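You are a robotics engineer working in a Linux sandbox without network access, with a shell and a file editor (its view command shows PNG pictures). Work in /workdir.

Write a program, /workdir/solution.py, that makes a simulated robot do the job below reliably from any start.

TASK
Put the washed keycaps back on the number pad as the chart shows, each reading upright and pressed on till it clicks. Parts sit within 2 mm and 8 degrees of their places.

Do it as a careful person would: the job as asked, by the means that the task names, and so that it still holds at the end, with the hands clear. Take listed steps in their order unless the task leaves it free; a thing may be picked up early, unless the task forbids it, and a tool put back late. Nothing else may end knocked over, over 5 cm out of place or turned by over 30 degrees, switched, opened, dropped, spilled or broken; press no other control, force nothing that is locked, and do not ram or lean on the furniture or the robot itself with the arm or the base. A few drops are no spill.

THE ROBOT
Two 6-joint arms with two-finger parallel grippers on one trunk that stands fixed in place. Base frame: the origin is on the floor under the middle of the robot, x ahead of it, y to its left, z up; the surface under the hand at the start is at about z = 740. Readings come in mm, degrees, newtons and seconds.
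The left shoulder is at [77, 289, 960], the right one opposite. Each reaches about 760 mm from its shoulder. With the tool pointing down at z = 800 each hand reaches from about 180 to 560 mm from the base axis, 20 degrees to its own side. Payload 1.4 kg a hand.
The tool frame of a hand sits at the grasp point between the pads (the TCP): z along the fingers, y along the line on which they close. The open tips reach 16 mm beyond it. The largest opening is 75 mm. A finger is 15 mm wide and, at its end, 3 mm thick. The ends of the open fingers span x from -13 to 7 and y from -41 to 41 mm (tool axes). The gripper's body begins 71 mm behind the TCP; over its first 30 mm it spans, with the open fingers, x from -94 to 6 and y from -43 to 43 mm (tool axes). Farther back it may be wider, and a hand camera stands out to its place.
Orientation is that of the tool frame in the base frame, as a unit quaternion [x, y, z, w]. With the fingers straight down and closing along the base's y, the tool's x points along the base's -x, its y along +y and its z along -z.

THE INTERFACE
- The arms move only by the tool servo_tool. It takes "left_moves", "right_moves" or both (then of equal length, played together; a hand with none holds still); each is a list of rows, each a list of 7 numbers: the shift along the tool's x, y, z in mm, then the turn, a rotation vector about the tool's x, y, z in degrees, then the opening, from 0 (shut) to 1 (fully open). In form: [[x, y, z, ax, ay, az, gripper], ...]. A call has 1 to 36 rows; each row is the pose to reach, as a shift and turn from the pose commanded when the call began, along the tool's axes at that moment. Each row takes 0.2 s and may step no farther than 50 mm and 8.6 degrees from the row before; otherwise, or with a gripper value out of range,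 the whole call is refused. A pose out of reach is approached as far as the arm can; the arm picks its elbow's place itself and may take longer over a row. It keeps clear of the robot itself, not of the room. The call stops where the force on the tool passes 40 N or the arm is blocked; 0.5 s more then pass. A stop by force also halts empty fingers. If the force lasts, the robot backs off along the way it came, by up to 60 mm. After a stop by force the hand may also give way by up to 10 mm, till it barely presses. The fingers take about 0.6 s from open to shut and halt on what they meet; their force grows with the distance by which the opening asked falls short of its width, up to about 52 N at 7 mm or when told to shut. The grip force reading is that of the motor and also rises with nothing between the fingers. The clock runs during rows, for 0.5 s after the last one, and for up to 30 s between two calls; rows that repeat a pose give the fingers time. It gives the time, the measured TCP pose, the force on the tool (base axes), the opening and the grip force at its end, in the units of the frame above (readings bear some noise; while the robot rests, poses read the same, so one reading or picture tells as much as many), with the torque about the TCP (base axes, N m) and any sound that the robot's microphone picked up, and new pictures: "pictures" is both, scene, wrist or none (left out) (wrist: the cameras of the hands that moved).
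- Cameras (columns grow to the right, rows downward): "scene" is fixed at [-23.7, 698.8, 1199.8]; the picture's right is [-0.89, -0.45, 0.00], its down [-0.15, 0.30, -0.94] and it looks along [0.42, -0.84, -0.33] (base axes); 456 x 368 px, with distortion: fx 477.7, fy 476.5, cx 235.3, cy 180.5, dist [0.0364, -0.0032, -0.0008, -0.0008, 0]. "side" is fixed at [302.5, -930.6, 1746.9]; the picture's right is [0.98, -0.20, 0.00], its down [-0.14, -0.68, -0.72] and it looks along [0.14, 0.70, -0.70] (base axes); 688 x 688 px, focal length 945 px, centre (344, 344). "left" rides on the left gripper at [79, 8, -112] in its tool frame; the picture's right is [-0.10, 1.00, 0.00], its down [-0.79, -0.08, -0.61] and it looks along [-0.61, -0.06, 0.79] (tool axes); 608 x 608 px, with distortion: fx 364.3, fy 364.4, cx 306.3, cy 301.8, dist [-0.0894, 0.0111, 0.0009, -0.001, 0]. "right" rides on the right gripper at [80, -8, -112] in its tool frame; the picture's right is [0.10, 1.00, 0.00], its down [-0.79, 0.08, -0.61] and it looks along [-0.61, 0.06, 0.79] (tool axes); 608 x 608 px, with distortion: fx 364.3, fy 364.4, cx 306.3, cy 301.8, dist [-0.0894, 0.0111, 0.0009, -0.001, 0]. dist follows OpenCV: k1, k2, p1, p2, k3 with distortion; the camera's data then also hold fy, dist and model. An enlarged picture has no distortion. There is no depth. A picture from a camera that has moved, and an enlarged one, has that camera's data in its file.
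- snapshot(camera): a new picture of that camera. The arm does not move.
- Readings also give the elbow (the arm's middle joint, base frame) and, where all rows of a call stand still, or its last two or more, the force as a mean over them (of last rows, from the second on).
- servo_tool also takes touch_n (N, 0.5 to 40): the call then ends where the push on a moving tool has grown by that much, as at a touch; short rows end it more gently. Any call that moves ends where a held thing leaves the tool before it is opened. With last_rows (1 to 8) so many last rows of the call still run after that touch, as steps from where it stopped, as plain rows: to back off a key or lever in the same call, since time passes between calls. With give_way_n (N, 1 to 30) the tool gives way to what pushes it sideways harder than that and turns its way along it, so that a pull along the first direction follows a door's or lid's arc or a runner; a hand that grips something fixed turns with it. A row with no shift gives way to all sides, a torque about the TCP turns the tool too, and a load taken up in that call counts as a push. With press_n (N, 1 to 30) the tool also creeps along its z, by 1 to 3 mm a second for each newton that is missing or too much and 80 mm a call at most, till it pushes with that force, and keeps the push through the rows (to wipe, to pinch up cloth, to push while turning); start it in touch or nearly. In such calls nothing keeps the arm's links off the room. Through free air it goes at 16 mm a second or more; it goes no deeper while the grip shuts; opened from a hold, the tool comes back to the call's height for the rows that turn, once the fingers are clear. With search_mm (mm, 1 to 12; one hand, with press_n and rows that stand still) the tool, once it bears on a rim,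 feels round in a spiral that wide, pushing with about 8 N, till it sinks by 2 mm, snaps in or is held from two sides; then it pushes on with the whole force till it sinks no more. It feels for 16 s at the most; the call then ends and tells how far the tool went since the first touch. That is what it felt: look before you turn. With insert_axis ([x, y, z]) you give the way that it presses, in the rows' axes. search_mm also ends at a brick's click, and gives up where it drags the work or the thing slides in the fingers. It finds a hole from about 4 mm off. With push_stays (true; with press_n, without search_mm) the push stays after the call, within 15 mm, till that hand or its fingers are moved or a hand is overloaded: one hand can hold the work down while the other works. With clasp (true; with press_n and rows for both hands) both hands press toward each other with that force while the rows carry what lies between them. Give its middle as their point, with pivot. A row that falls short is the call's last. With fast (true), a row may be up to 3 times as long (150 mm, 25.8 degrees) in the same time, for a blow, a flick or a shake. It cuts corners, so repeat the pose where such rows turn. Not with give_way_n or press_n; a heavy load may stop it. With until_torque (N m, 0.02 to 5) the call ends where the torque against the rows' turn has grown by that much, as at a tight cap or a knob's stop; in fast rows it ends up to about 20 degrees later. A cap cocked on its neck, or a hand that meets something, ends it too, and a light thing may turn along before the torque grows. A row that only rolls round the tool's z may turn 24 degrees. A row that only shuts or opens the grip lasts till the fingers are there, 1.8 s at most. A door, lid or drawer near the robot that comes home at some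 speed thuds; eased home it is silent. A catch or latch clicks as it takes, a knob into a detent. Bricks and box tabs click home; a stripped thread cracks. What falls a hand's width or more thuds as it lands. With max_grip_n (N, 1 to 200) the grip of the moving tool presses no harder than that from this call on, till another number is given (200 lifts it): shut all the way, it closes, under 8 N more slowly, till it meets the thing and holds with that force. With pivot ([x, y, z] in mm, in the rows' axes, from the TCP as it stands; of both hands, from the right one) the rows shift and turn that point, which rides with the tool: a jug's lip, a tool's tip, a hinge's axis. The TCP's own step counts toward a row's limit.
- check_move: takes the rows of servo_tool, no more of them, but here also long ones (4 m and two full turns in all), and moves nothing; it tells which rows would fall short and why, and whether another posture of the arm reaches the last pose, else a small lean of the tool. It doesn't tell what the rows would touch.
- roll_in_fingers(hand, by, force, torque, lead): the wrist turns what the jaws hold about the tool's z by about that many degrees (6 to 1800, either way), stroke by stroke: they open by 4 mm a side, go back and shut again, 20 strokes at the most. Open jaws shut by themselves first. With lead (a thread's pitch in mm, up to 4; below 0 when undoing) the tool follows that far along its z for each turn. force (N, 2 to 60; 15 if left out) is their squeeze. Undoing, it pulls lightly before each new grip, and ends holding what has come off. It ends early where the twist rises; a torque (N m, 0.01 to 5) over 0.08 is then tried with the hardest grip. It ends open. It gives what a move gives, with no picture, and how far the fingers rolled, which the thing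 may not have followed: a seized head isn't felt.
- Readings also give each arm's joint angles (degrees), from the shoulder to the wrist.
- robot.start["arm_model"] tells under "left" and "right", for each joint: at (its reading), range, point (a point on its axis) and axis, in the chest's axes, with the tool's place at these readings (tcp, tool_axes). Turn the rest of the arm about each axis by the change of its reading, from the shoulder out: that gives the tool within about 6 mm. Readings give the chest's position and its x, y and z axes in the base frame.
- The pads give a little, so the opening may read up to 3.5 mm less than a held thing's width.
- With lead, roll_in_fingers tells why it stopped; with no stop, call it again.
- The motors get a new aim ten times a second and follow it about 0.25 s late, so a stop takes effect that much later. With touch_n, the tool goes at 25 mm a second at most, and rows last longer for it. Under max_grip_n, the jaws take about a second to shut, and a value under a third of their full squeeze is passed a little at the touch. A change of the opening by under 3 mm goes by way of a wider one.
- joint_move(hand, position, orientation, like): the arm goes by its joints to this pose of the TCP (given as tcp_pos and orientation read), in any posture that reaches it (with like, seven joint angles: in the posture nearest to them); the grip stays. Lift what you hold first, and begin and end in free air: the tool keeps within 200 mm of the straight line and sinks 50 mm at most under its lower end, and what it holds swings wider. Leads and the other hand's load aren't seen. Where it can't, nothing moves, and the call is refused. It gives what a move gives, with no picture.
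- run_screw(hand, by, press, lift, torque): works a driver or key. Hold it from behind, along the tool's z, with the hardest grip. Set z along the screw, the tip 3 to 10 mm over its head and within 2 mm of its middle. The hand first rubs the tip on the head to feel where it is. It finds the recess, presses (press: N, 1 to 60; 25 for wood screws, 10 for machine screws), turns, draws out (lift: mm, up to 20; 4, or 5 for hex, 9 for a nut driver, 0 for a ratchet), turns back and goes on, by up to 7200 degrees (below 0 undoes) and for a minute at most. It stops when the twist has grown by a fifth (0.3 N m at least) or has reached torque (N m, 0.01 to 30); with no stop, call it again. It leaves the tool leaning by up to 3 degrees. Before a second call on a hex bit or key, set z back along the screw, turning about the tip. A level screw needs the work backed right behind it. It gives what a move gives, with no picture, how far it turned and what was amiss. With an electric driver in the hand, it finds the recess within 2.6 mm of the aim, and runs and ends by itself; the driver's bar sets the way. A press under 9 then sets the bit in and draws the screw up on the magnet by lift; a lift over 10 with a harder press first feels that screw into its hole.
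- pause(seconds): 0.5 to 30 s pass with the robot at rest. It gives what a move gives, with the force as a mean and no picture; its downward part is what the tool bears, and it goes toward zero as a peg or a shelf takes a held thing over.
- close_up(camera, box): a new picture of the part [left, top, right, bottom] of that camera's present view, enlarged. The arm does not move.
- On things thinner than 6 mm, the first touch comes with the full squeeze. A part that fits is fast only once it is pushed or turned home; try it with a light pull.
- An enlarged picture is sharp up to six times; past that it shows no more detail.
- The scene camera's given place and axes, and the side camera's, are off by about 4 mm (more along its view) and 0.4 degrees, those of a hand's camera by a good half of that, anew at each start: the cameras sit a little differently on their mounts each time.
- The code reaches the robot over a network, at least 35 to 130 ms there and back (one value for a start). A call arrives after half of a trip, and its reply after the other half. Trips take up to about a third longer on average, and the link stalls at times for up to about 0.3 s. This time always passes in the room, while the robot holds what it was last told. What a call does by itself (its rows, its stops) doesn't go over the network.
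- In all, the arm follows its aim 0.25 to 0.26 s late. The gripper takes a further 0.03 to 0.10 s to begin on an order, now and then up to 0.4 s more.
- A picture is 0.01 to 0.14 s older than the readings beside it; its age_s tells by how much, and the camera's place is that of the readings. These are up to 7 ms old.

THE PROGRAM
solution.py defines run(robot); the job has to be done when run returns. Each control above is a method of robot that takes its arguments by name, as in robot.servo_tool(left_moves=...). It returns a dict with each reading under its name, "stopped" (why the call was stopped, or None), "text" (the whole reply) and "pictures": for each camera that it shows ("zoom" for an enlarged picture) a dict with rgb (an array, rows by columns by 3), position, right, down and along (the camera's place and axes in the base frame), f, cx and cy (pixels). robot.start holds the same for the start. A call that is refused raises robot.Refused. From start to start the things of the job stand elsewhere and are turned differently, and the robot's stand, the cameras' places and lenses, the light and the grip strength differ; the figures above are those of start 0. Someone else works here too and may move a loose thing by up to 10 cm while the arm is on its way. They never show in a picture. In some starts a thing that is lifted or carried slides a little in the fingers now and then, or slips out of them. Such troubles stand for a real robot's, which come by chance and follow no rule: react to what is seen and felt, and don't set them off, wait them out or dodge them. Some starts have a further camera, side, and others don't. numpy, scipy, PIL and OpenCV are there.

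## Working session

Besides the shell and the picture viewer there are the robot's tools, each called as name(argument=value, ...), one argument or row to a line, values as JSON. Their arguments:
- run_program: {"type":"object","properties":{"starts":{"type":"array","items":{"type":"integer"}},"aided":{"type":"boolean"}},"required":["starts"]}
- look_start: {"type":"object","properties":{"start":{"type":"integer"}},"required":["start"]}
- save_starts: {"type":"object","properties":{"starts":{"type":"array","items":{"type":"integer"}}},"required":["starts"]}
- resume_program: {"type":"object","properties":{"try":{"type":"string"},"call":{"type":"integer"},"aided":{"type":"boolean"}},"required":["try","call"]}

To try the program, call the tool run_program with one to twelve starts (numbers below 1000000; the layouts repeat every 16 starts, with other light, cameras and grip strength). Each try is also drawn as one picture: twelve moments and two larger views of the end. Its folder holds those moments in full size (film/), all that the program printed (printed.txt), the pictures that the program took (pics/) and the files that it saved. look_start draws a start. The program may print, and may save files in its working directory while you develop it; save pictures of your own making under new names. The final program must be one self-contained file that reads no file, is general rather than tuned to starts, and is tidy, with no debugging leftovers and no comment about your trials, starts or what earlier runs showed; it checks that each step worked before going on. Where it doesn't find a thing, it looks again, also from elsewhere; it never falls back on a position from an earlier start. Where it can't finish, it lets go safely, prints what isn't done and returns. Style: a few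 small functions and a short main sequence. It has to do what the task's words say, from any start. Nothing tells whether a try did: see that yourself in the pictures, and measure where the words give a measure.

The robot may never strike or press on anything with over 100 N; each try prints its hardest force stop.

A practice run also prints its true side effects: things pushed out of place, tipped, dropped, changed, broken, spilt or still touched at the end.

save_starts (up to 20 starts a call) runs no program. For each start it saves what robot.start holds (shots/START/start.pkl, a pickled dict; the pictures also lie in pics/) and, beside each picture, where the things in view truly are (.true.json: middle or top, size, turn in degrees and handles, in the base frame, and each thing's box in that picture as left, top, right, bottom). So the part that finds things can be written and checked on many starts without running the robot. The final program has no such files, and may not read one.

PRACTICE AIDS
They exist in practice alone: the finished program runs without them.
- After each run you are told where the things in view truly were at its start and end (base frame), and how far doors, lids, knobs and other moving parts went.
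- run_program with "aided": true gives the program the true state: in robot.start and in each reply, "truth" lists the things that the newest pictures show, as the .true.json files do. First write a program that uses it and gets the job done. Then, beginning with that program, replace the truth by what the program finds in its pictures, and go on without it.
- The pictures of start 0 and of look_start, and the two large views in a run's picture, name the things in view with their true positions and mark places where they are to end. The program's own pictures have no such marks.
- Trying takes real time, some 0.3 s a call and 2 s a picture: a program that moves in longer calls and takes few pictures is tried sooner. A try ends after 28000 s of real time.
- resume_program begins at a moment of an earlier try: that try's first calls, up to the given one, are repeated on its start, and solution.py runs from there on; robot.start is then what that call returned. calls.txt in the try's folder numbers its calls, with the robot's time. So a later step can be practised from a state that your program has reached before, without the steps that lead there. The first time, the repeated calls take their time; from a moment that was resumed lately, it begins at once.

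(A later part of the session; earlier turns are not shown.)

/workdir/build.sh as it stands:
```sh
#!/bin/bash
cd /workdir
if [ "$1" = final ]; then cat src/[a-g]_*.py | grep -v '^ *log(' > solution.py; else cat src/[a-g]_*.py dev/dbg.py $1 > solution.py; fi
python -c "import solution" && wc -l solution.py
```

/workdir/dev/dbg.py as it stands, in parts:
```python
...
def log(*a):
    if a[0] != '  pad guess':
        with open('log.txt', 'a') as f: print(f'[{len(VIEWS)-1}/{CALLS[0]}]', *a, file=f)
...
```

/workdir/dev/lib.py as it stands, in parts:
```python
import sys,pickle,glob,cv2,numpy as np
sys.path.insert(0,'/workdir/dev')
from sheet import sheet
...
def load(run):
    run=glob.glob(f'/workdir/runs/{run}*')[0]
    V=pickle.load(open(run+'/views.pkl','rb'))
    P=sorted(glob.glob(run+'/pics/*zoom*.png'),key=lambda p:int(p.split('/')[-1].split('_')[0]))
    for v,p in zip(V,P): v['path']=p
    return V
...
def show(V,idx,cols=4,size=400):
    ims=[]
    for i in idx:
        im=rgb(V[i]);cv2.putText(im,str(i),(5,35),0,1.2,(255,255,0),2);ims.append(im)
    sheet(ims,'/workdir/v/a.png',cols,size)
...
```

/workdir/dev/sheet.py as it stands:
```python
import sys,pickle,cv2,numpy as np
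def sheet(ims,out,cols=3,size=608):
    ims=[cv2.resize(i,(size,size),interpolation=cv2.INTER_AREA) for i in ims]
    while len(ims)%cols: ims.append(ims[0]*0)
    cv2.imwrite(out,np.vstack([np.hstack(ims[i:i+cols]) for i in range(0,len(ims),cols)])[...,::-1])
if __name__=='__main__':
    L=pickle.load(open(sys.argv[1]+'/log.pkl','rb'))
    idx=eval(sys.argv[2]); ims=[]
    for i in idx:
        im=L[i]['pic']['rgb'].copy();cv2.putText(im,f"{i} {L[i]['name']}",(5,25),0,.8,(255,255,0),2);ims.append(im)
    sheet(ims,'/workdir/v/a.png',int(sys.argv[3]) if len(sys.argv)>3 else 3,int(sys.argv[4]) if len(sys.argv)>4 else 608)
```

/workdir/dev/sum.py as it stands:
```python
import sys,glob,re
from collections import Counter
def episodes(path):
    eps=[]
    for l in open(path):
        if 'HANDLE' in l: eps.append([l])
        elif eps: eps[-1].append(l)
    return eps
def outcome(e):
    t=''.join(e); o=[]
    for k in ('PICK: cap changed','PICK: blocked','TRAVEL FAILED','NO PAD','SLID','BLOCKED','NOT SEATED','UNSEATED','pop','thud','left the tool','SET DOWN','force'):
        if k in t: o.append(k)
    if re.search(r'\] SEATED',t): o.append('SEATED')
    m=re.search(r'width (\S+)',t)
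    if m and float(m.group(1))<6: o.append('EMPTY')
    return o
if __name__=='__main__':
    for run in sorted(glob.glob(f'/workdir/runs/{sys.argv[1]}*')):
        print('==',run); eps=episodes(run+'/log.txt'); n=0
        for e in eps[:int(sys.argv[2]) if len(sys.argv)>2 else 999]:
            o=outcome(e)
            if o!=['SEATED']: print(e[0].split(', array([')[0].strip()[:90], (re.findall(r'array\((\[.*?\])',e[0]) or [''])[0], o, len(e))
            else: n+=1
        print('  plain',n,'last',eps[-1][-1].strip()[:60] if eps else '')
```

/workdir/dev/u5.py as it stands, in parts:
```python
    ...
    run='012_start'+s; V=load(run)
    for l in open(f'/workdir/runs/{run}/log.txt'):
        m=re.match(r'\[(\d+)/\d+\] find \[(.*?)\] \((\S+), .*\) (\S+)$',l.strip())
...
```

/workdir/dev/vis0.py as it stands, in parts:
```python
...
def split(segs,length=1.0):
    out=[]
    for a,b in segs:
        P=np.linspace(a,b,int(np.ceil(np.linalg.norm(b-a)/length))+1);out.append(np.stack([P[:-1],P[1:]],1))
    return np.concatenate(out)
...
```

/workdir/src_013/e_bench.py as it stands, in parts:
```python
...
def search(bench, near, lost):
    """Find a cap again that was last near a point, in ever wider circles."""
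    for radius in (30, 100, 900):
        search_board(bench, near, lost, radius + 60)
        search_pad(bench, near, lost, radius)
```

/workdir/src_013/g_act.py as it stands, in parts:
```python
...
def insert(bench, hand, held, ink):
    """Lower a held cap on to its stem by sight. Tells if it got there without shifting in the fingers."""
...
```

```bash
cd /workdir && python dev/sum.py 014 | grep -v "shift.*\['SET DOWN'\] 1[0-9]$"; grep -c 'heard: snap' runs/014*/log.txt | cut -d: -f2 | xargs; grep -h ' press ' runs/014*/log.txt | awk '{print $3}' | sort | uniq -c; grep -h 'reply' runs/014*/log.txt | cut -d']' -f2- | sed 's/row [0-9]*/row/' | sort | uniq -c
```

```text
== /workdir/runs/014_start32
[72/160] HANDLE - [340.07  59.02 753.94] 0 direct ('right' [28., 20.,  0.] ['SLID', 'SET DOWN'] 19
[131/312] HANDLE + [519.36 160.81 754.23] 0 direct ('left' [28., 30.,  0.] ['SLID', 'SET DOWN'] 31
[170/410] HANDLE 2 [291.65   9.51 753.8 ] 0 direct ('right' [28., 15.,  0.] ['SLID', 'SET DOWN'] 17
  plain 15 last [267/662] SEATED =
== /workdir/runs/014_start35
[36/64] HANDLE 7 [ 357.25 -201.36  753.96] 0 direct ('right' [28., 25.,  0.] ['PICK: cap changed'] 5
[49/97] HANDLE 8 [252.5   85.08 753.64] 0 direct ('left' [28., 10.,  0.] ['SLID', 'SET DOWN'] 17
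[116/277] HANDLE 6 [266.63 -33.01 753.57] 0 direct ('right' [28., 10.,  0.] ['SLID', 'SET DOWN'] 17
  plain 15 last [235/591] SEATED =
== /workdir/runs/014_start36
[94/220] HANDLE 4 [ 337.56 -240.34  753.19] 0 direct ('right' [28., 20.,  0.] ['SLID', 'SET DOWN'] 19
[148/362] HANDLE 1 [ 390.33 -255.84  753.42] 0 direct ('right' [28., 10.,  0.] ['PICK: cap changed'] 5
  plain 15 last [237/603] SEATED =
== /workdir/runs/014_start37
[141/340] HANDLE + [ 392.95 -102.51  753.14] 0 direct ('right' [ 28., -10.,   0.] ['pop', 'SEATED'] 45
  plain 14 last [234/606] SEATED =
== /workdir/runs/014_start38
[33/56] HANDLE 7 [316.85 132.92 753.68] 0 direct ('left' [28., 10.,  0.] ['PICK: cap changed'] 5
[78/167] HANDLE - [ 533.95 -162.8   753.3 ] 0 direct ('right' [28., 15.,  0.] ['SET DOWN'] 41
  plain 15 last [239/590] SEATED =
== /workdir/runs/014_start41
  plain 15 last [229/573] SEATED =
== /workdir/runs/014_start42
  plain 15 last [212/534] SEATED =
== /workdir/runs/014_start43
[67/144] HANDLE 8 [245.67   3.24 754.56] 0 direct ('left' [28., 20.,  0.] ['PICK: blocked'] 19
[75/163] HANDLE 8 [241.86   6.57 753.75] 0 direct ('left' [28., 20.,  0.] ['PICK: blocked'] 19
  plain 15 last [234/587] SEATED =
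== /workdir/runs/014_start44
[78/174] HANDLE 9 [404.61 209.35 753.9 ] 0 direct ('left' [28., 15.,  0.] ['PICK: cap changed'] 5
  plain 15 last [249/628] SEATED =
== /workdir/runs/014_start45
[159/385] HANDLE 1 [ 530.04 -172.64  749.79] 1 direct ('right' [28., 25.,  0.] ['NOT SEATED'] 33
  plain 15 last [267/663] SEATED =
== /workdir/runs/014_start55
[37/66] HANDLE None [ 641.56 -136.6   752.2 ] 44 shift ('right' [28., 40.,  1.] ['PICK: cap changed'] 8
  plain 15 last [222/557] SEATED =
== /workdir/runs/014_start8
[256/648] HANDLE % [ 497.14 -189.86  753.73] 0 direct ('right' [28., 15.,  0.] ['SET DOWN'] 43
  plain 15 last [313/791] SEATED =
15 15 15 16 15 15 15 15 15 15 15 15
    183 10
      3 15
      2 20
      2 25
      1     reply: ["left hand out of reach, approached as far as the arm can: row (row 1: the arm would meet the robot's body; short by 3.0 mm and 0.0 degrees)"] None
      2     reply: ["left hand out of reach, approached as far as the arm can: row (row 1: the arm would meet the robot's body; short by 4.0 mm and 0.0 degrees)"] None
      5     reply: ["left hand out of reach, approached as far as the arm can: row (row 2: the arm would meet the robot's body; short by 4.0 mm and 0.0 degrees)"] None
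      1     reply: ['heard: pop'] pop
    181     reply: ['heard: snap'] snap
```

```bash
cd /workdir && cat > dev/ep.py <<'E'
import sys; sys.path.insert(0,'/workdir/dev')
from sum import *
for a in sys.argv[1:]:
    run,v=a.split(':')
    for e in episodes(f'/workdir/runs/{run}/log.txt'):
        if e[0].startswith(f'[{v}/'):
            print('==',run); print(''.join(re.sub(r' +',' ',l.replace('array',''))[:170].rstrip()+'\n' for l in e if '   pad ' not in l or float(l.split()[3])<0.6),end='')
E
python dev/ep.py 014_start37:141 014_start38:78 014_start8:256 014_start45:159 014_start55:37 014_start32:131 | grep -v ' err '; python dev/ep.py 014_start43:67 014_start43:83 | head -36
```

```text
== 014_start37
[141/340] HANDLE + [ 392.95 -102.51 753.14] 0 direct ('right', ([ 28., -10., 0.]), ([ 21., 34., 101., 41., 9., 113.]))
[142/342] cap + 1.2 [-2.19 -2.31 -1.32] [ 0.19 0.09 -0.09]
[143/344] cap + 1.16 [-0.27 0.25 -0.01] [0.16 0.03 0.09]
[144/346] cap + 1.04 [ 0.35 -0.28 0.07] [-0.13 -0.04 0. ]
[145/348] cap + 1.05 [-0.64 1.24 0.02] [ 0.03 -0.09 0.14]
[145/350] width 15.9
[146/351] cap None 0.89 [-0.06 0.21 0.46] [-0. 0.2 0.77]
[146/351] held [-1.65 -0.11 5.95]
[147/353] miss [ 0.23 2.1 15.65] [-0.04 0. -0.69] 0.1 [-0. -0.3 -2.65]
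[148/355] miss [0.61 0.36 9.7 ] [-0.04 -0.02 0.14] 0.9 [-0. -0.3 -2.65]
[149/357] miss [0.36 0.57 4.4 ] [-0.13 -0.21 0.21] 1.0 [-0. -0.3 -2.65]
[150/359] miss [ 0.32 -0.01 -2.73] [ 0.19 -0.37 0.34] 1.2 [-0. -0.3 -2.65]
[150/361] reply: ['heard: pop'] pop
[151/363] cap + 1.28 [-0.15 -0.25 0.2 ] [-0.38 -0.21 0.63]
[151/366] reply: ['heard: snap'] snap
[151/366] press 10 [-1.19 -0.02 -2.91] 13.4
[151/367] SEATED +
[152/369] cap + 1.28 [-0.09 -0.17 -1.02] [-0.39 -0.21 0.71]
[152/372] press 10 [-0.08 0.03 -2.62] 15.3
[152/373] press 15 [-0.09 -0.58 -3.72] 22.2
[152/374] press 20 [-1.53 -1.94 -5.82] 27.6
[152/375] press 25 [-2.93 -3.36 -9.59] 31.3
[152/376] SEATED +
[153/378] cap 6 1.27 [-0.11 -0.15 -0.99] [-0.33 -0.32 -0.1 ]
[153/381] press 10 [-0.73 -0.51 -2.28] 12.4
[153/382] press 15 [-1.35 -0.42 -3.28] 18.4
[153/383] press 20 [-1.26 -0.83 -4.18] 24.5
[153/384] press 25 [-3.58 -2.26 -7.35] 29.6
[153/385] SEATED 6
[154/387] cap - 1.2 [ 0.09 -0.12 -1.24] [-0.38 -0.31 0.41]
[154/390] reply: ['heard: snap'] snap
[154/390] press 10 [ 0.12 0.23 -3.05] 11.8
[154/391] SEATED -
== 014_start38
[78/167] HANDLE - [ 533.95 -162.8 753.3 ] 0 direct ('right', ([28., 15., 0.]), ([16., 56., 55., 56., -8., 33.]))
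[79/170] cap - 1.25 [ 0.72 -1.49 -0.39] [ 0.18 -0.32 -0.11]
[80/172] cap - 1.24 [ 0.02 0.03 -0.23] [-0.02 0.15 0.12]
[81/174] cap - 1.24 [-0.48 1.22 0.28] [-0.04 -0.11 0.03]
[81/176] width 16.0
[82/177] cap - 1.18 [ 0.18 -0.07 0.44] [0. 0.46 0.18]
[82/177] held [4.85 0. 4.53]
[83/179] miss [ 0.25 -0.79 15.92] [-0.33 0.47 -0.24] -0.2 [ 0.3 -0. -2.65]
[84/181] miss [ 0.76 1.22 10.49] [ 0.18 -0.19 -0.03] 0.2 [ 0.3 -0. -2.65]
[85/183] miss [-0.24 1.26 4.14] [ 0.39 -0.11 0.05] -1.0 [ 0.3 -0. -2.65]
[86/185] miss [-1.34 -0.3 3.23] [-0.18 0.19 0.21] 0.4 [ 0.3 -0. -2.65]
[87/187] miss [-1.22 -0.23 2.71] [-0.01 0.28 0.1 ] 3.1 [ 0.3 -0. -2.65]
[88/189] miss [-1.23 -0.21 2.71] [0.07 0.3 0.1 ] 3.4 [ 0.3 -0. -2.65]
[89/191] miss [-1.17 -0.36 2.91] [-0.16 0.2 -0.21] 1.0 [ 0.3 -0. -2.65]
[90/193] miss [-1.02 -0.32 2.99] [-0.05 -0.04 -0.18] 1.5 [ 0.3 -0. -2.65]
[91/195] miss [-1.01 -0.34 2.99] [-0.07 -0.04 -0.18] 1.5 [ 0.3 -0. -2.65]
[92/197] miss [ 0.75 -0.11 2.76] [ 0.05 -0.38 0.28] 0.9 [ 0.3 -0. -2.65]
[93/199] miss [ 1.82 0.2 -0.69] [ 0.1 -0.38 0.14] 5.1 [ 0.3 -0. -2.65]
[94/201] miss [ 1.73 0.22 -0.19] [-0.06 -0.1 -0.11] 0.0 [ 0.3 -0. -2.65]
[95/203] miss [ 2.11 -0.29 1.5 ] [-0.21 -0.18 -0.11] 0.2 [ 0.3 -0. -2.65]
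[96/205] miss [1.17 0.48 4.19] [ 0.08 -0.06 -0.06] -0.6 [ 0.3 -0. -2.65]
[96/206] SET DOWN [ 390. -170. 754.7] pitch 15.0 cap tilt 0.38352340467764007
[97/212] SEARCH [ 390.5 -180.15 751. ] 1 340
[98/213] find [ 387.73 -170.82 753. ] ('-', ([ 388.58, -169.9 , 752.2 ]), 0) 1.41
== 014_start8
[256/648] HANDLE % [ 497.14 -189.86 753.73] 0 direct ('right', ([28., 15., 0.]), ([ 14., 47., 72., 50., -10., 42.]))
[257/651] cap % 1.23 [-1.88 -1.71 -0.99] [ 0.38 0.03 -0.07]
[258/653] cap % 1.26 [-0.18 -0.25 0.18] [ 0.04 -0. -0. ]
[259/655] cap % 1.25 [-0.01 0.75 -0.08] [-0.1 0.06 0.1 ]
[260/657] cap % 1.25 [-0.24 1.64 0.07] [-0. -0.02 0.26]
[260/659] width 16.4
[261/660] cap % 1.28 [-0.1 -0.04 0.73] [-1.63 -0.35 -0.71]
[261/660] held [3.86 0.06 3.81]
[262/662] miss [-0.86 0.33 17.65] [ 0.28 -0.33 -0.48] -0.2 [ 0. -0.3 -2.65]
[263/664] miss [ 1.79 -0.71 7.61] [-0. -0.31 0.16] -0.2 [ 0. -0.3 -2.65]
[264/666] miss [0.99 0.79 9.97] [-0.08 0. 0.13] -1.2 [ 0. -0.3 -2.65]
[265/668] miss [-0.54 1.08 6.6 ] [-0.1 0.26 0.12] 0.3 [ 0. -0.3 -2.65]
[266/670] miss [-0.69 1.07 3.63] [-0.01 0.57 0.1 ] 1.7 [ 0. -0.3 -2.65]
[267/672] miss [-0.66 1.07 3.67] [-0.12 0.12 0.11] 1.8 [ 0. -0.3 -2.65]
[268/674] miss [-0.7 1.12 3.6 ] [ 0.2 -0.06 -0.32] 1.8 [ 0. -0.3 -2.65]
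[269/676] miss [-0.72 1.1 3.38] [ 0.27 0.1 -0.32] 5.4 [ 0. -0.3 -2.65]
[270/678] miss [-0.68 1.08 3.36] [ 0.29 0.21 -0.08] 5.9 [ 0. -0.3 -2.65]
[271/680] miss [-0.59 1.07 3.41] [ 0.26 -0.09 0.21] 6.0 [ 0. -0.3 -2.65]
[272/682] miss [-0.65 1.07 3.34] [0.28 0.07 0.2 ] 5.5 [ 0. -0.3 -2.65]
[273/684] miss [-0.63 1.07 3.46] [ 0.17 -0.01 0.21] 3.5 [ 0. -0.3 -2.65]
[274/686] miss [-0.72 1.09 3.42] [ 0.16 0.02 -0.23] 5.1 [ 0. -0.3 -2.65]
[275/688] miss [-0.73 1.07 3.34] [ 0.15 0.15 -0.22] 6.3 [ 0. -0.3 -2.65]
[275/689] SET DOWN [ 270. -100. 754.03] pitch 15.0 cap tilt 1.7124698500684357
[276/696] SEARCH [ 267.41 -117.87 751. ] 1 364
[277/697] find [ 268.22 -106.1 753. ] ('%', ([ 268.18, -105.77, 754.86]), 1) 1.37
== 014_start45
[159/385] HANDLE 1 [ 530.04 -172.64 749.79] 1 direct ('right', ([28., 25., 0.]), ([ 11., 56., 56., 62., 24., -77.]))
[160/387] cap 1 1.27 [-1.06 1.75 -0.06] [ 0.22 -0.06 0.13]
[161/389] cap 1 1.25 [-0.47 0.7 0.27] [-0.05 -0.02 0.12]
[162/391] cap 1 1.24 [-0.2 0.27 -0.02] [ 0.08 -0.01 -0.05]
[163/393] cap 1 1.24 [0.05 0.07 0.06] [-0.03 -0.04 -0.02]
[164/395] cap 1 1.23 [ 0.08 -0.79 0.01] [-0.03 -0.03 -0. ]
[164/397] width 16.5
[165/398] cap 1 1.19 [0.13 0.51 2.95] [-1.49 -0.48 -0.45]
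[165/398] held [4.17 0.05 2.63]
[166/400] miss [ 0.05 4.93 19.36] [ 0.24 -0.22 0.12] 0.0 [ 0. -0.3 -2.65]
[167/402] miss [2.62 0.15 7.93] [-0.14 -0.27 -0.09] -0.4 [ 0. -0.3 -2.65]
[168/404] miss [-0.23 1.26 10.85] [ 0.26 0.37 -0. ] 0.6 [ 0. -0.3 -2.65]
[169/406] miss [-0.2 0.71 5.31] [-0.04 0.18 -0.01] 1.0 [ 0. -0.3 -2.65]
[170/408] miss [ 0.1 -0.34 -1.77] [-0.16 -0.35 -0.01] 2.8 [ 0. -0.3 -2.65]
[171/412] cap None 0.26 [ 0.78 -2.56 2.62] [-2.44 0.63 0.83]
[172/414] cap None 0.38 [ 2.14 11.19 -9.83] [-0.91 4.38 0.5 ]
[173/416] cap None 0.35 [ 2.69 -0.51 -0.47] [1.11 1.83 1.49]
[173/416] NOT SEATED 1
[174/419] SEARCH [443.82 76.97 751. ] 1 336
[175/420] find [457.45 140.57 753. ] ('1', ([458.85, 140.63, 753.18]), 0) 1.42
== 014_start55
[37/66] HANDLE None [ 641.56 -136.6 752.2 ] 44 shift ('right', ([28., 40., 1.]), ([ 20., 65., 46., 35., -22., 28.]))
[38/68] cap None 0.63 [ 1.21 -1.09 -0.36] [ 0.08 0.15 -0.85]
[39/70] cap None 0.52 [ 0.13 -0.27 -0.2 ] [-0.06 -0.38 -0.02]
[39/70] PICK: cap changed
[40/72] SEARCH [ 636.44 -150.96 751. ] 1 361
[41/73] find [ 639.52 -139.17 753. ] (None, ([ 642.31, -138.14, 751.53]), 44) 0.95
[42/75] find [ 639.52 -139.17 753. ] (None, ([ 641.68, -134.89, 751.62]), 44) 0.92
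== 014_start32
[131/312] HANDLE + [519.36 160.81 754.23] 0 direct ('left', ([28., 30., 0.]), ([-23., 53., 63., 57., 29., -75.]))
[132/314] cap + 1.25 [-2.9 3.95 -1.52] [ 0.04 -0.16 0.05]
[133/316] cap + 1.25 [-0.19 0.1 -0.18] [-0.09 0.05 0.04]
[134/318] cap + 1.23 [-0.66 -2.29 -0.03] [-0.01 0.14 -0.3 ]
[135/320] cap + 1.19 [-0.08 -0.26 0.07] [-0.01 -0.12 -0.03]
[136/322] cap + 1.15 [ 0.23 0.96 -0.25] [0. 0.03 0.08]
[136/324] width 16.3
[137/325] cap + 1.2 [-0.41 -0.39 1.15] [-1.43 0.22 -0.65]
[137/325] held [ 5.52 -0.03 4.42]
[138/327] miss [-4.15 -0.06 19.52] [ 0.29 -0.35 0.86] 0.4 [ 0. -0.3 -2.65]
[139/329] miss [ 0.2 1.52 10.24] [ 0.29 -0.05 -0.01] 0.5 [ 0. -0.3 -2.65]
[140/331] miss [ 0.42 -0.94 2.6 ] [-0.14 -0.03 -0.15] 0.1 [ 0. -0.3 -2.65]
[141/333] miss [ 0.29 -1.13 2.37] [-0.18 0.01 -0.14] 1.1 [ 0. -0.3 -2.65]
[142/335] miss [-0.7 -1.03 0.68] [-0.02 0.23 -0.06] -0.8 [ 0. -0.3 -2.65]
[143/337] miss [-0.07 -0.09 2.65] [ 0.06 0.17 -0.06] -1.1 [ 0. -0.3 -2.65]
[144/339] SLID
[144/339] SET DOWN [340. 70. 755.86] pitch 30.0 cap tilt 1.4909408501063186
[145/345] SEARCH [340.95 81.78 751. ] 1 354
[146/346] find [338.88 74.23 753. ] ('+', ([339.8 , 74.26, 752.67]), 0) 1.41
== 014_start43
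[67/144] HANDLE 8 [245.67 3.24 754.56] 0 direct ('left', ([28., 20., 0.]), ([-55., 33., 97., 53., -20., 101.]))
[68/147] cap 8 1.27 [-5.52 1.93 -0.83] [ 0.32 0.09 -0.12]
[68/147] err [ 6.72 -2.54 25.02]
[69/149] cap 8 1.18 [-0.37 -0.01 0.14] [-0.02 0.07 0.02]
[69/149] err [ 1.8 -0.75 9.88]
[69/150] reply: ["left hand out of reach, approached as far as the arm can: row 2 (row 2: the arm would meet the robot's body; short by 4.0 mm and 0.0 degrees)"] None
[70/151] cap 8 1.15 [-0.16 -0.04 0.09] [ 0.03 0.04 -0.15]
[70/151] err [0.93 0.22 8.21]
[70/152] reply: ["left hand out of reach, approached as far as the arm can: row 2 (row 2: the arm would meet the robot's body; short by 4.0 mm and 0.0 degrees)"] None
[71/153] cap 8 1.16 [ 0.03 -0.03 0.01] [-0.07 -0.03 0.02]
[71/153] err [0.89 0.25 8.2 ]
[71/154] reply: ["left hand out of reach, approached as far as the arm can: row 2 (row 2: the arm would meet the robot's body; short by 4.0 mm and 0.0 degrees)"] None
[72/155] cap 8 1.15 [0.01 0.01 0.1 ] [ 0.02 0.06 -0.05]
[72/155] err [0.78 0.24 8.1 ]
[72/156] reply: ["left hand out of reach, approached as far as the arm can: row 2 (row 2: the arm would meet the robot's body; short by 4.0 mm and 0.0 degrees)"] None
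[72/156] PICK: blocked
[73/159] SEARCH [241.02 -4.35 751. ] 1 366
[74/160] find [245.62 6.78 753. ] ('8', ([244.97, 6.52, 756.87]), 1) 1.43
[75/163] find [245.62 6.78 753. ] ('8', ([241.86, 6.57, 753.75]), 0) 1.37
== 014_start43
[83/181] HANDLE 8 [242.44 6.74 753.77] 1 direct ('left', ([28., 30., 0.]), ([-50., 36., 95., 58., -29., 107.]))
[84/183] cap 8 1.24 [-2.13 0.07 -0.11] [0.37 0.36 0.02]
[84/183] err [ 3.05 0.69 22.86]
[85/185] cap 8 1.2 [-1.56 -1.26 0.23] [-0.12 0.04 -0.29]
[85/185] err [0.93 0.77 6.83]
[86/187] cap 8 1.13 [ 0.34 0.22 -0.19] [ 0.11 -0.1 0.05]
[86/187] err [ 0.1 -0.09 1.8 ]
[87/189] cap 8 1.1 [-0.27 -0.06 0.14] [-0.19 0.09 -0.09]
[87/189] err [ 0.6 -0.94 0.15]
[87/191] width 15.6
[88/192] cap 8 1.08 [0.42 0.16 0.32] [ 0.3 0.03 -0.03]
[88/192] held [6.67 0.06 4.59]
[89/194] miss [ 0.69 1.17 18.26] [-0.13 0.17 -0.34] 0.2 [ 0. -0. -2.65]
[90/196] miss [-0.28 0.35 10.59] [-0.16 0.06 0. ] -0.3 [ 0. -0. -2.65]
[91/198] miss [-0.96 -0.07 -0.45] [-0.02 -0.04 0.13] -1.4 [ 0. -0. -2.65]
```

```bash
cd /workdir && cat > dev/u8.py <<'E'
import sys; sys.path.insert(0,'dev')
from sum import *
import numpy as np
np.set_printoptions(precision=2,suppress=True,linewidth=200)
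R=[]
for run in sum([sorted(glob.glob('runs/'+a+'*')) for a in sys.argv[1:]],[]):
    for e in episodes(run+'/log.txt'):
        t=''.join(e); m=re.search(r'held \[(.*?)\]',t)
        if 'direct' not in e[0] or not m or 'SLID' in t: continue
        h=np.array(m.group(1).split(),float); p=np.radians(float(re.findall(r'array\(\[(.*?)\]',e[0])[0].split(',')[1]))
        ms=re.findall(r'miss \[(.*?)\] \[.*?\] (\S+) \[(.*?)\]',t)
        if not ms: continue
        last=np.array(ms[-1][0].split(),float); rel=np.array(ms[-1][2].split(),float)
        R.append((h[2]*np.cos(p)-h[0]*np.sin(p)*-1*0+h[0]*np.sin(p),h[0]*np.cos(p)-h[2]*np.sin(p),np.degrees(p),float(re.search(r'width (\S+)',t).group(1)),len(ms),np.linalg.norm(last[:2]),last[2],float(ms[-1][1]),np.linalg.norm(rel[:2])>0.1,rel[2]>-2))
R=np.array(R); print('tipz, x, pitch, width, n, miss, z, push, nb, two'); print(np.percentile(R,[0,2,10,50,90,98,100],axis=0))
for a,b in ((0,4.5),(4.5,5.5),(5.5,6.5),(6.5,7.5),(7.5,12)):
    k=(R[:,0]>a)&(R[:,0]<=b)&(R[:,8]>0); print(a,b,k.sum(),R[k].mean(0))
E
python dev/u8.py 013 014; cd dev; python -c "
from lib import *
V=load('014_start45'); W=load('014_start8'); V+=W[270:271]; show(V,[165,169,170,171,175,len(V)-1],3,480)"
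```

```text
tipz, x, pitch, width, n, miss, z, push, nb, two
[[  3.73  -3.79 -20.    14.8    4.     0.02  -3.06  -1.1    0.     0.  ]
 [  4.59  -0.9  -10.    15.2    4.     0.06  -2.87  -0.55   0.     0.  ]
 [  5.52   1.1   10.    15.4    4.     0.09  -2.73  -0.3    0.     0.  ]
 [  6.52   2.09  15.    15.6    5.     0.3   -2.21   0.6    1.     0.  ]
 [  7.67   3.28  25.    16.03   7.3    0.62  -0.8    2.63   1.     0.  ]
 [  8.61   3.97  30.    34.7   10.46   1.     0.46   4.13   1.     0.  ]
 [  9.51   4.89  30.    35.1   14.     1.3    4.19   6.3    1.     0.  ]]
0 4.5 3 [ 3.94  1.31 15.   16.37  5.67  0.54 -1.7   2.37  1.    0.  ]
4.5 5.5 14 [ 5.08  1.63 10.71 16.09  5.57  0.47 -1.25  1.37  1.    0.  ]
5.5 6.5 71 [ 6.09  1.64 10.7  17.31  5.01  0.31 -1.8   0.95  1.    0.  ]
6.5 7.5 58 [ 6.93  2.16 15.6  16.23  5.47  0.35 -2.02  1.06  1.    0.  ]
7.5 12 22 [ 8.09  2.67 23.41 15.38  5.27  0.31 -2.32  1.    1.    0.  ]
```

View /workdir/v/a.png

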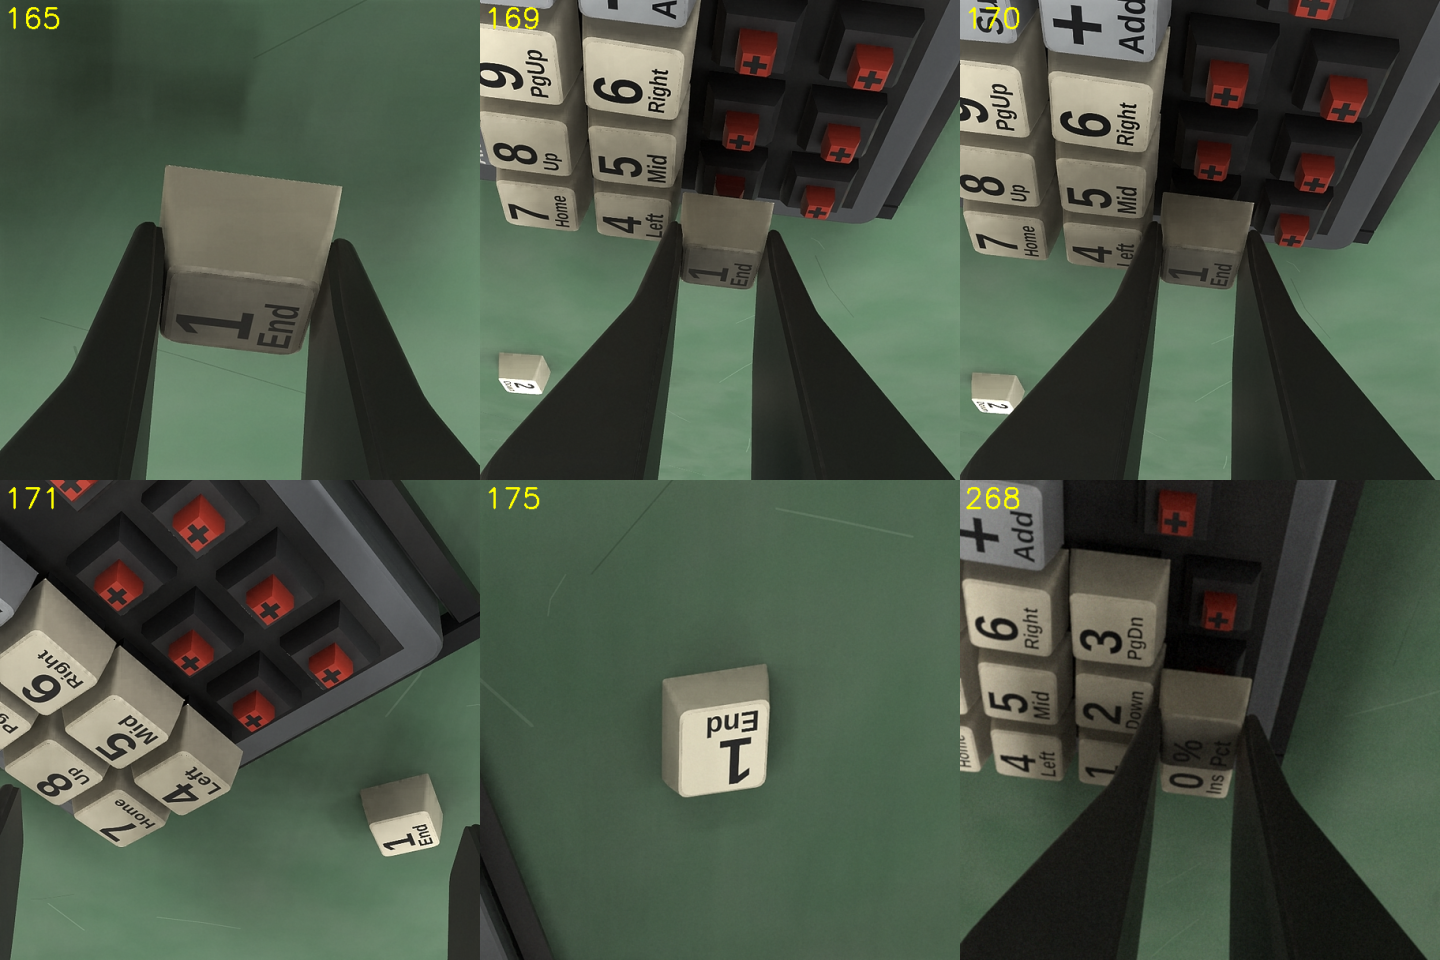

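```bash
cd /workdir && cp -r src src_014 && ./build.sh final && awk 'length>110 {print FILENAME":"FNR": "$0}' src/*.py | grep -v ': *log(' ; python -m pyflakes solution.py 2>&1 | head
```

```text
1053 solution.py
src/b_geom.py:118:         return (unread or self.key == other.key) and norm(self.middle - other.middle) < mm and min(twists) < degrees
src/c_vis.py:69:     contrast = np.sqrt(np.minimum(norm(view.sample(spots + step) - view.sample(spots - step), axis=2), 60)).sum(1)
src/c_vis.py:96:         pull = np.c_[across, -(across * seen[:, :2]).sum(1) / seen[:, 2]] * view.f / seen[:, 2:] @ relative[:3, :3]
src/c_vis.py:142:     patch = cv2.GaussianBlur(np.log(cv2.morphologyEx(patch, cv2.MORPH_CLOSE, np.ones((7, 7))) + 40), (0, 0), 1)
src/c_vis.py:155:     facing = frame(near) @ turn(z=np.degrees(np.arctan2(ray[1], ray[0]))) @ turn(y=np.degrees(np.arccos(ray[2])))
src/c_vis.py:203:     guess = slide(view, cap.pose, uncovered(view, cap.pose, cap_edges(view, cap.pose, cap.long), covers), leeway)
src/c_vis.py:266:     _, rotation, position = cv2.solvePnP(stems[matched], (centres[gaps.argmin(1)[matched]] - view.centre) / view.f,
src/d_hand.py:36:         rings = [[[(x, side * (self.width / 2 + y), 0.5 - back) for x in (least - 1, most + 1) for y in (-0.8, thick + 1)]
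src/d_hand.py:47:             points.append(list(product(np.linspace(least - back / 20, most + back / 20, 5), [*across, *-across], [-back])))
src/d_hand.py:64:         rows = [[*vector(shift(z=16) @ inv(self.reading) @ self.offset(pose, -self.offsets) @ shift(z=-16)).tolist(),
src/d_hand.py:83:         crossing = [forward(self.side, q) for q in np.linspace(joints(self.side, start), joints(self.side, goal), 120)]
src/d_hand.py:92:             poses += [poses[-1] @ frame(k / strides * way[:3], k / strides * way[3:]) for k in range(1, int(strides) + 1)]
src/e_bench.py:27:         for solid in [apply(self.pad, part) for part in (BOARD, *PAD_PARTS)] + [cap.points for cap in self.caps]:
src/e_bench.py:86:     hand.eye[:3, 3] = np.median([p for p in places if norm(p - hand.eye[:3, 3]) < 12] or [hand.eye[:3, 3]], axis=0)
src/e_bench.py:162:         spots = cap_spots(view, [apply(bench.pad, 1.12 * np.vstack(PAD_PARTS))] + [cap.scaled(1.3) for cap in bench.caps])
src/e_bench.py:165:             if norm(spot - point) < 250 and not hidden(view, spot[None], fingers)[0] and bench.bring(hand, lookout):
src/f_plan.py:17:             lift = max(0, 0.6 - bench.clearance(apply(pose, outline)).min(), 0.1 - hand.above_base(pose, outline))
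src/f_plan.py:33:                if -20 <= grasp.pitch <= 30 and bench.admits(grasp.hand, carry @ grasp.pose, grasp.hand.outline(25))
src/f_plan.py:36:                + strain(g.hand, g.pose) / 2 + g.flaw + bench.chance.normal(0, min(bench.handled[cap.key], 4) * 2))
src/f_plan.py:46:         spot = spots[np.argmax(np.minimum(room[row, column], 55) - norm(spots[:, :2] - (x, y * hand.side), axis=1) / 5)]
src/f_plan.py:47:         poses += [frame(spot) @ pointing(heading, pitch) for heading, pitch in product(range(0, 360, 15), PITCHES)]
src/f_plan.py:67:                + 0.3 * abs(g.pitch - 11) + strain(g.hand, g.pose) + bench.chance.normal(0, min(bench.handled[cap.key], 4) * 2))
src/g_act.py:48:     goal = shift(z=1 - bench.clearance(np.vstack([held.moved(goal).points, apply(goal, hand.outline(30))])).min()) @ goal
src/g_act.py:73:         pad = track_pad(view, frame((pad - bench.pad)[:3, 3]) @ bench.pad, bench.seated, hand.fingers() + [cap.points], leeway)
src/g_act.py:89:         hand.glide(cap_on(pad @ frame(kept + release * (1, 1, 0)), held.key, height).pose @ inv(held.pose), 2.5)
src/g_act.py:95:     top = frame(apply(cap.pose, (0, 0, CAP_HEIGHT)) - apply(hand.pose, (np.clip(-30 * hand.pose[2, 0], -4, 4), 0, 0))) @ hand.pose
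python3.13: No module named pyflakes
```

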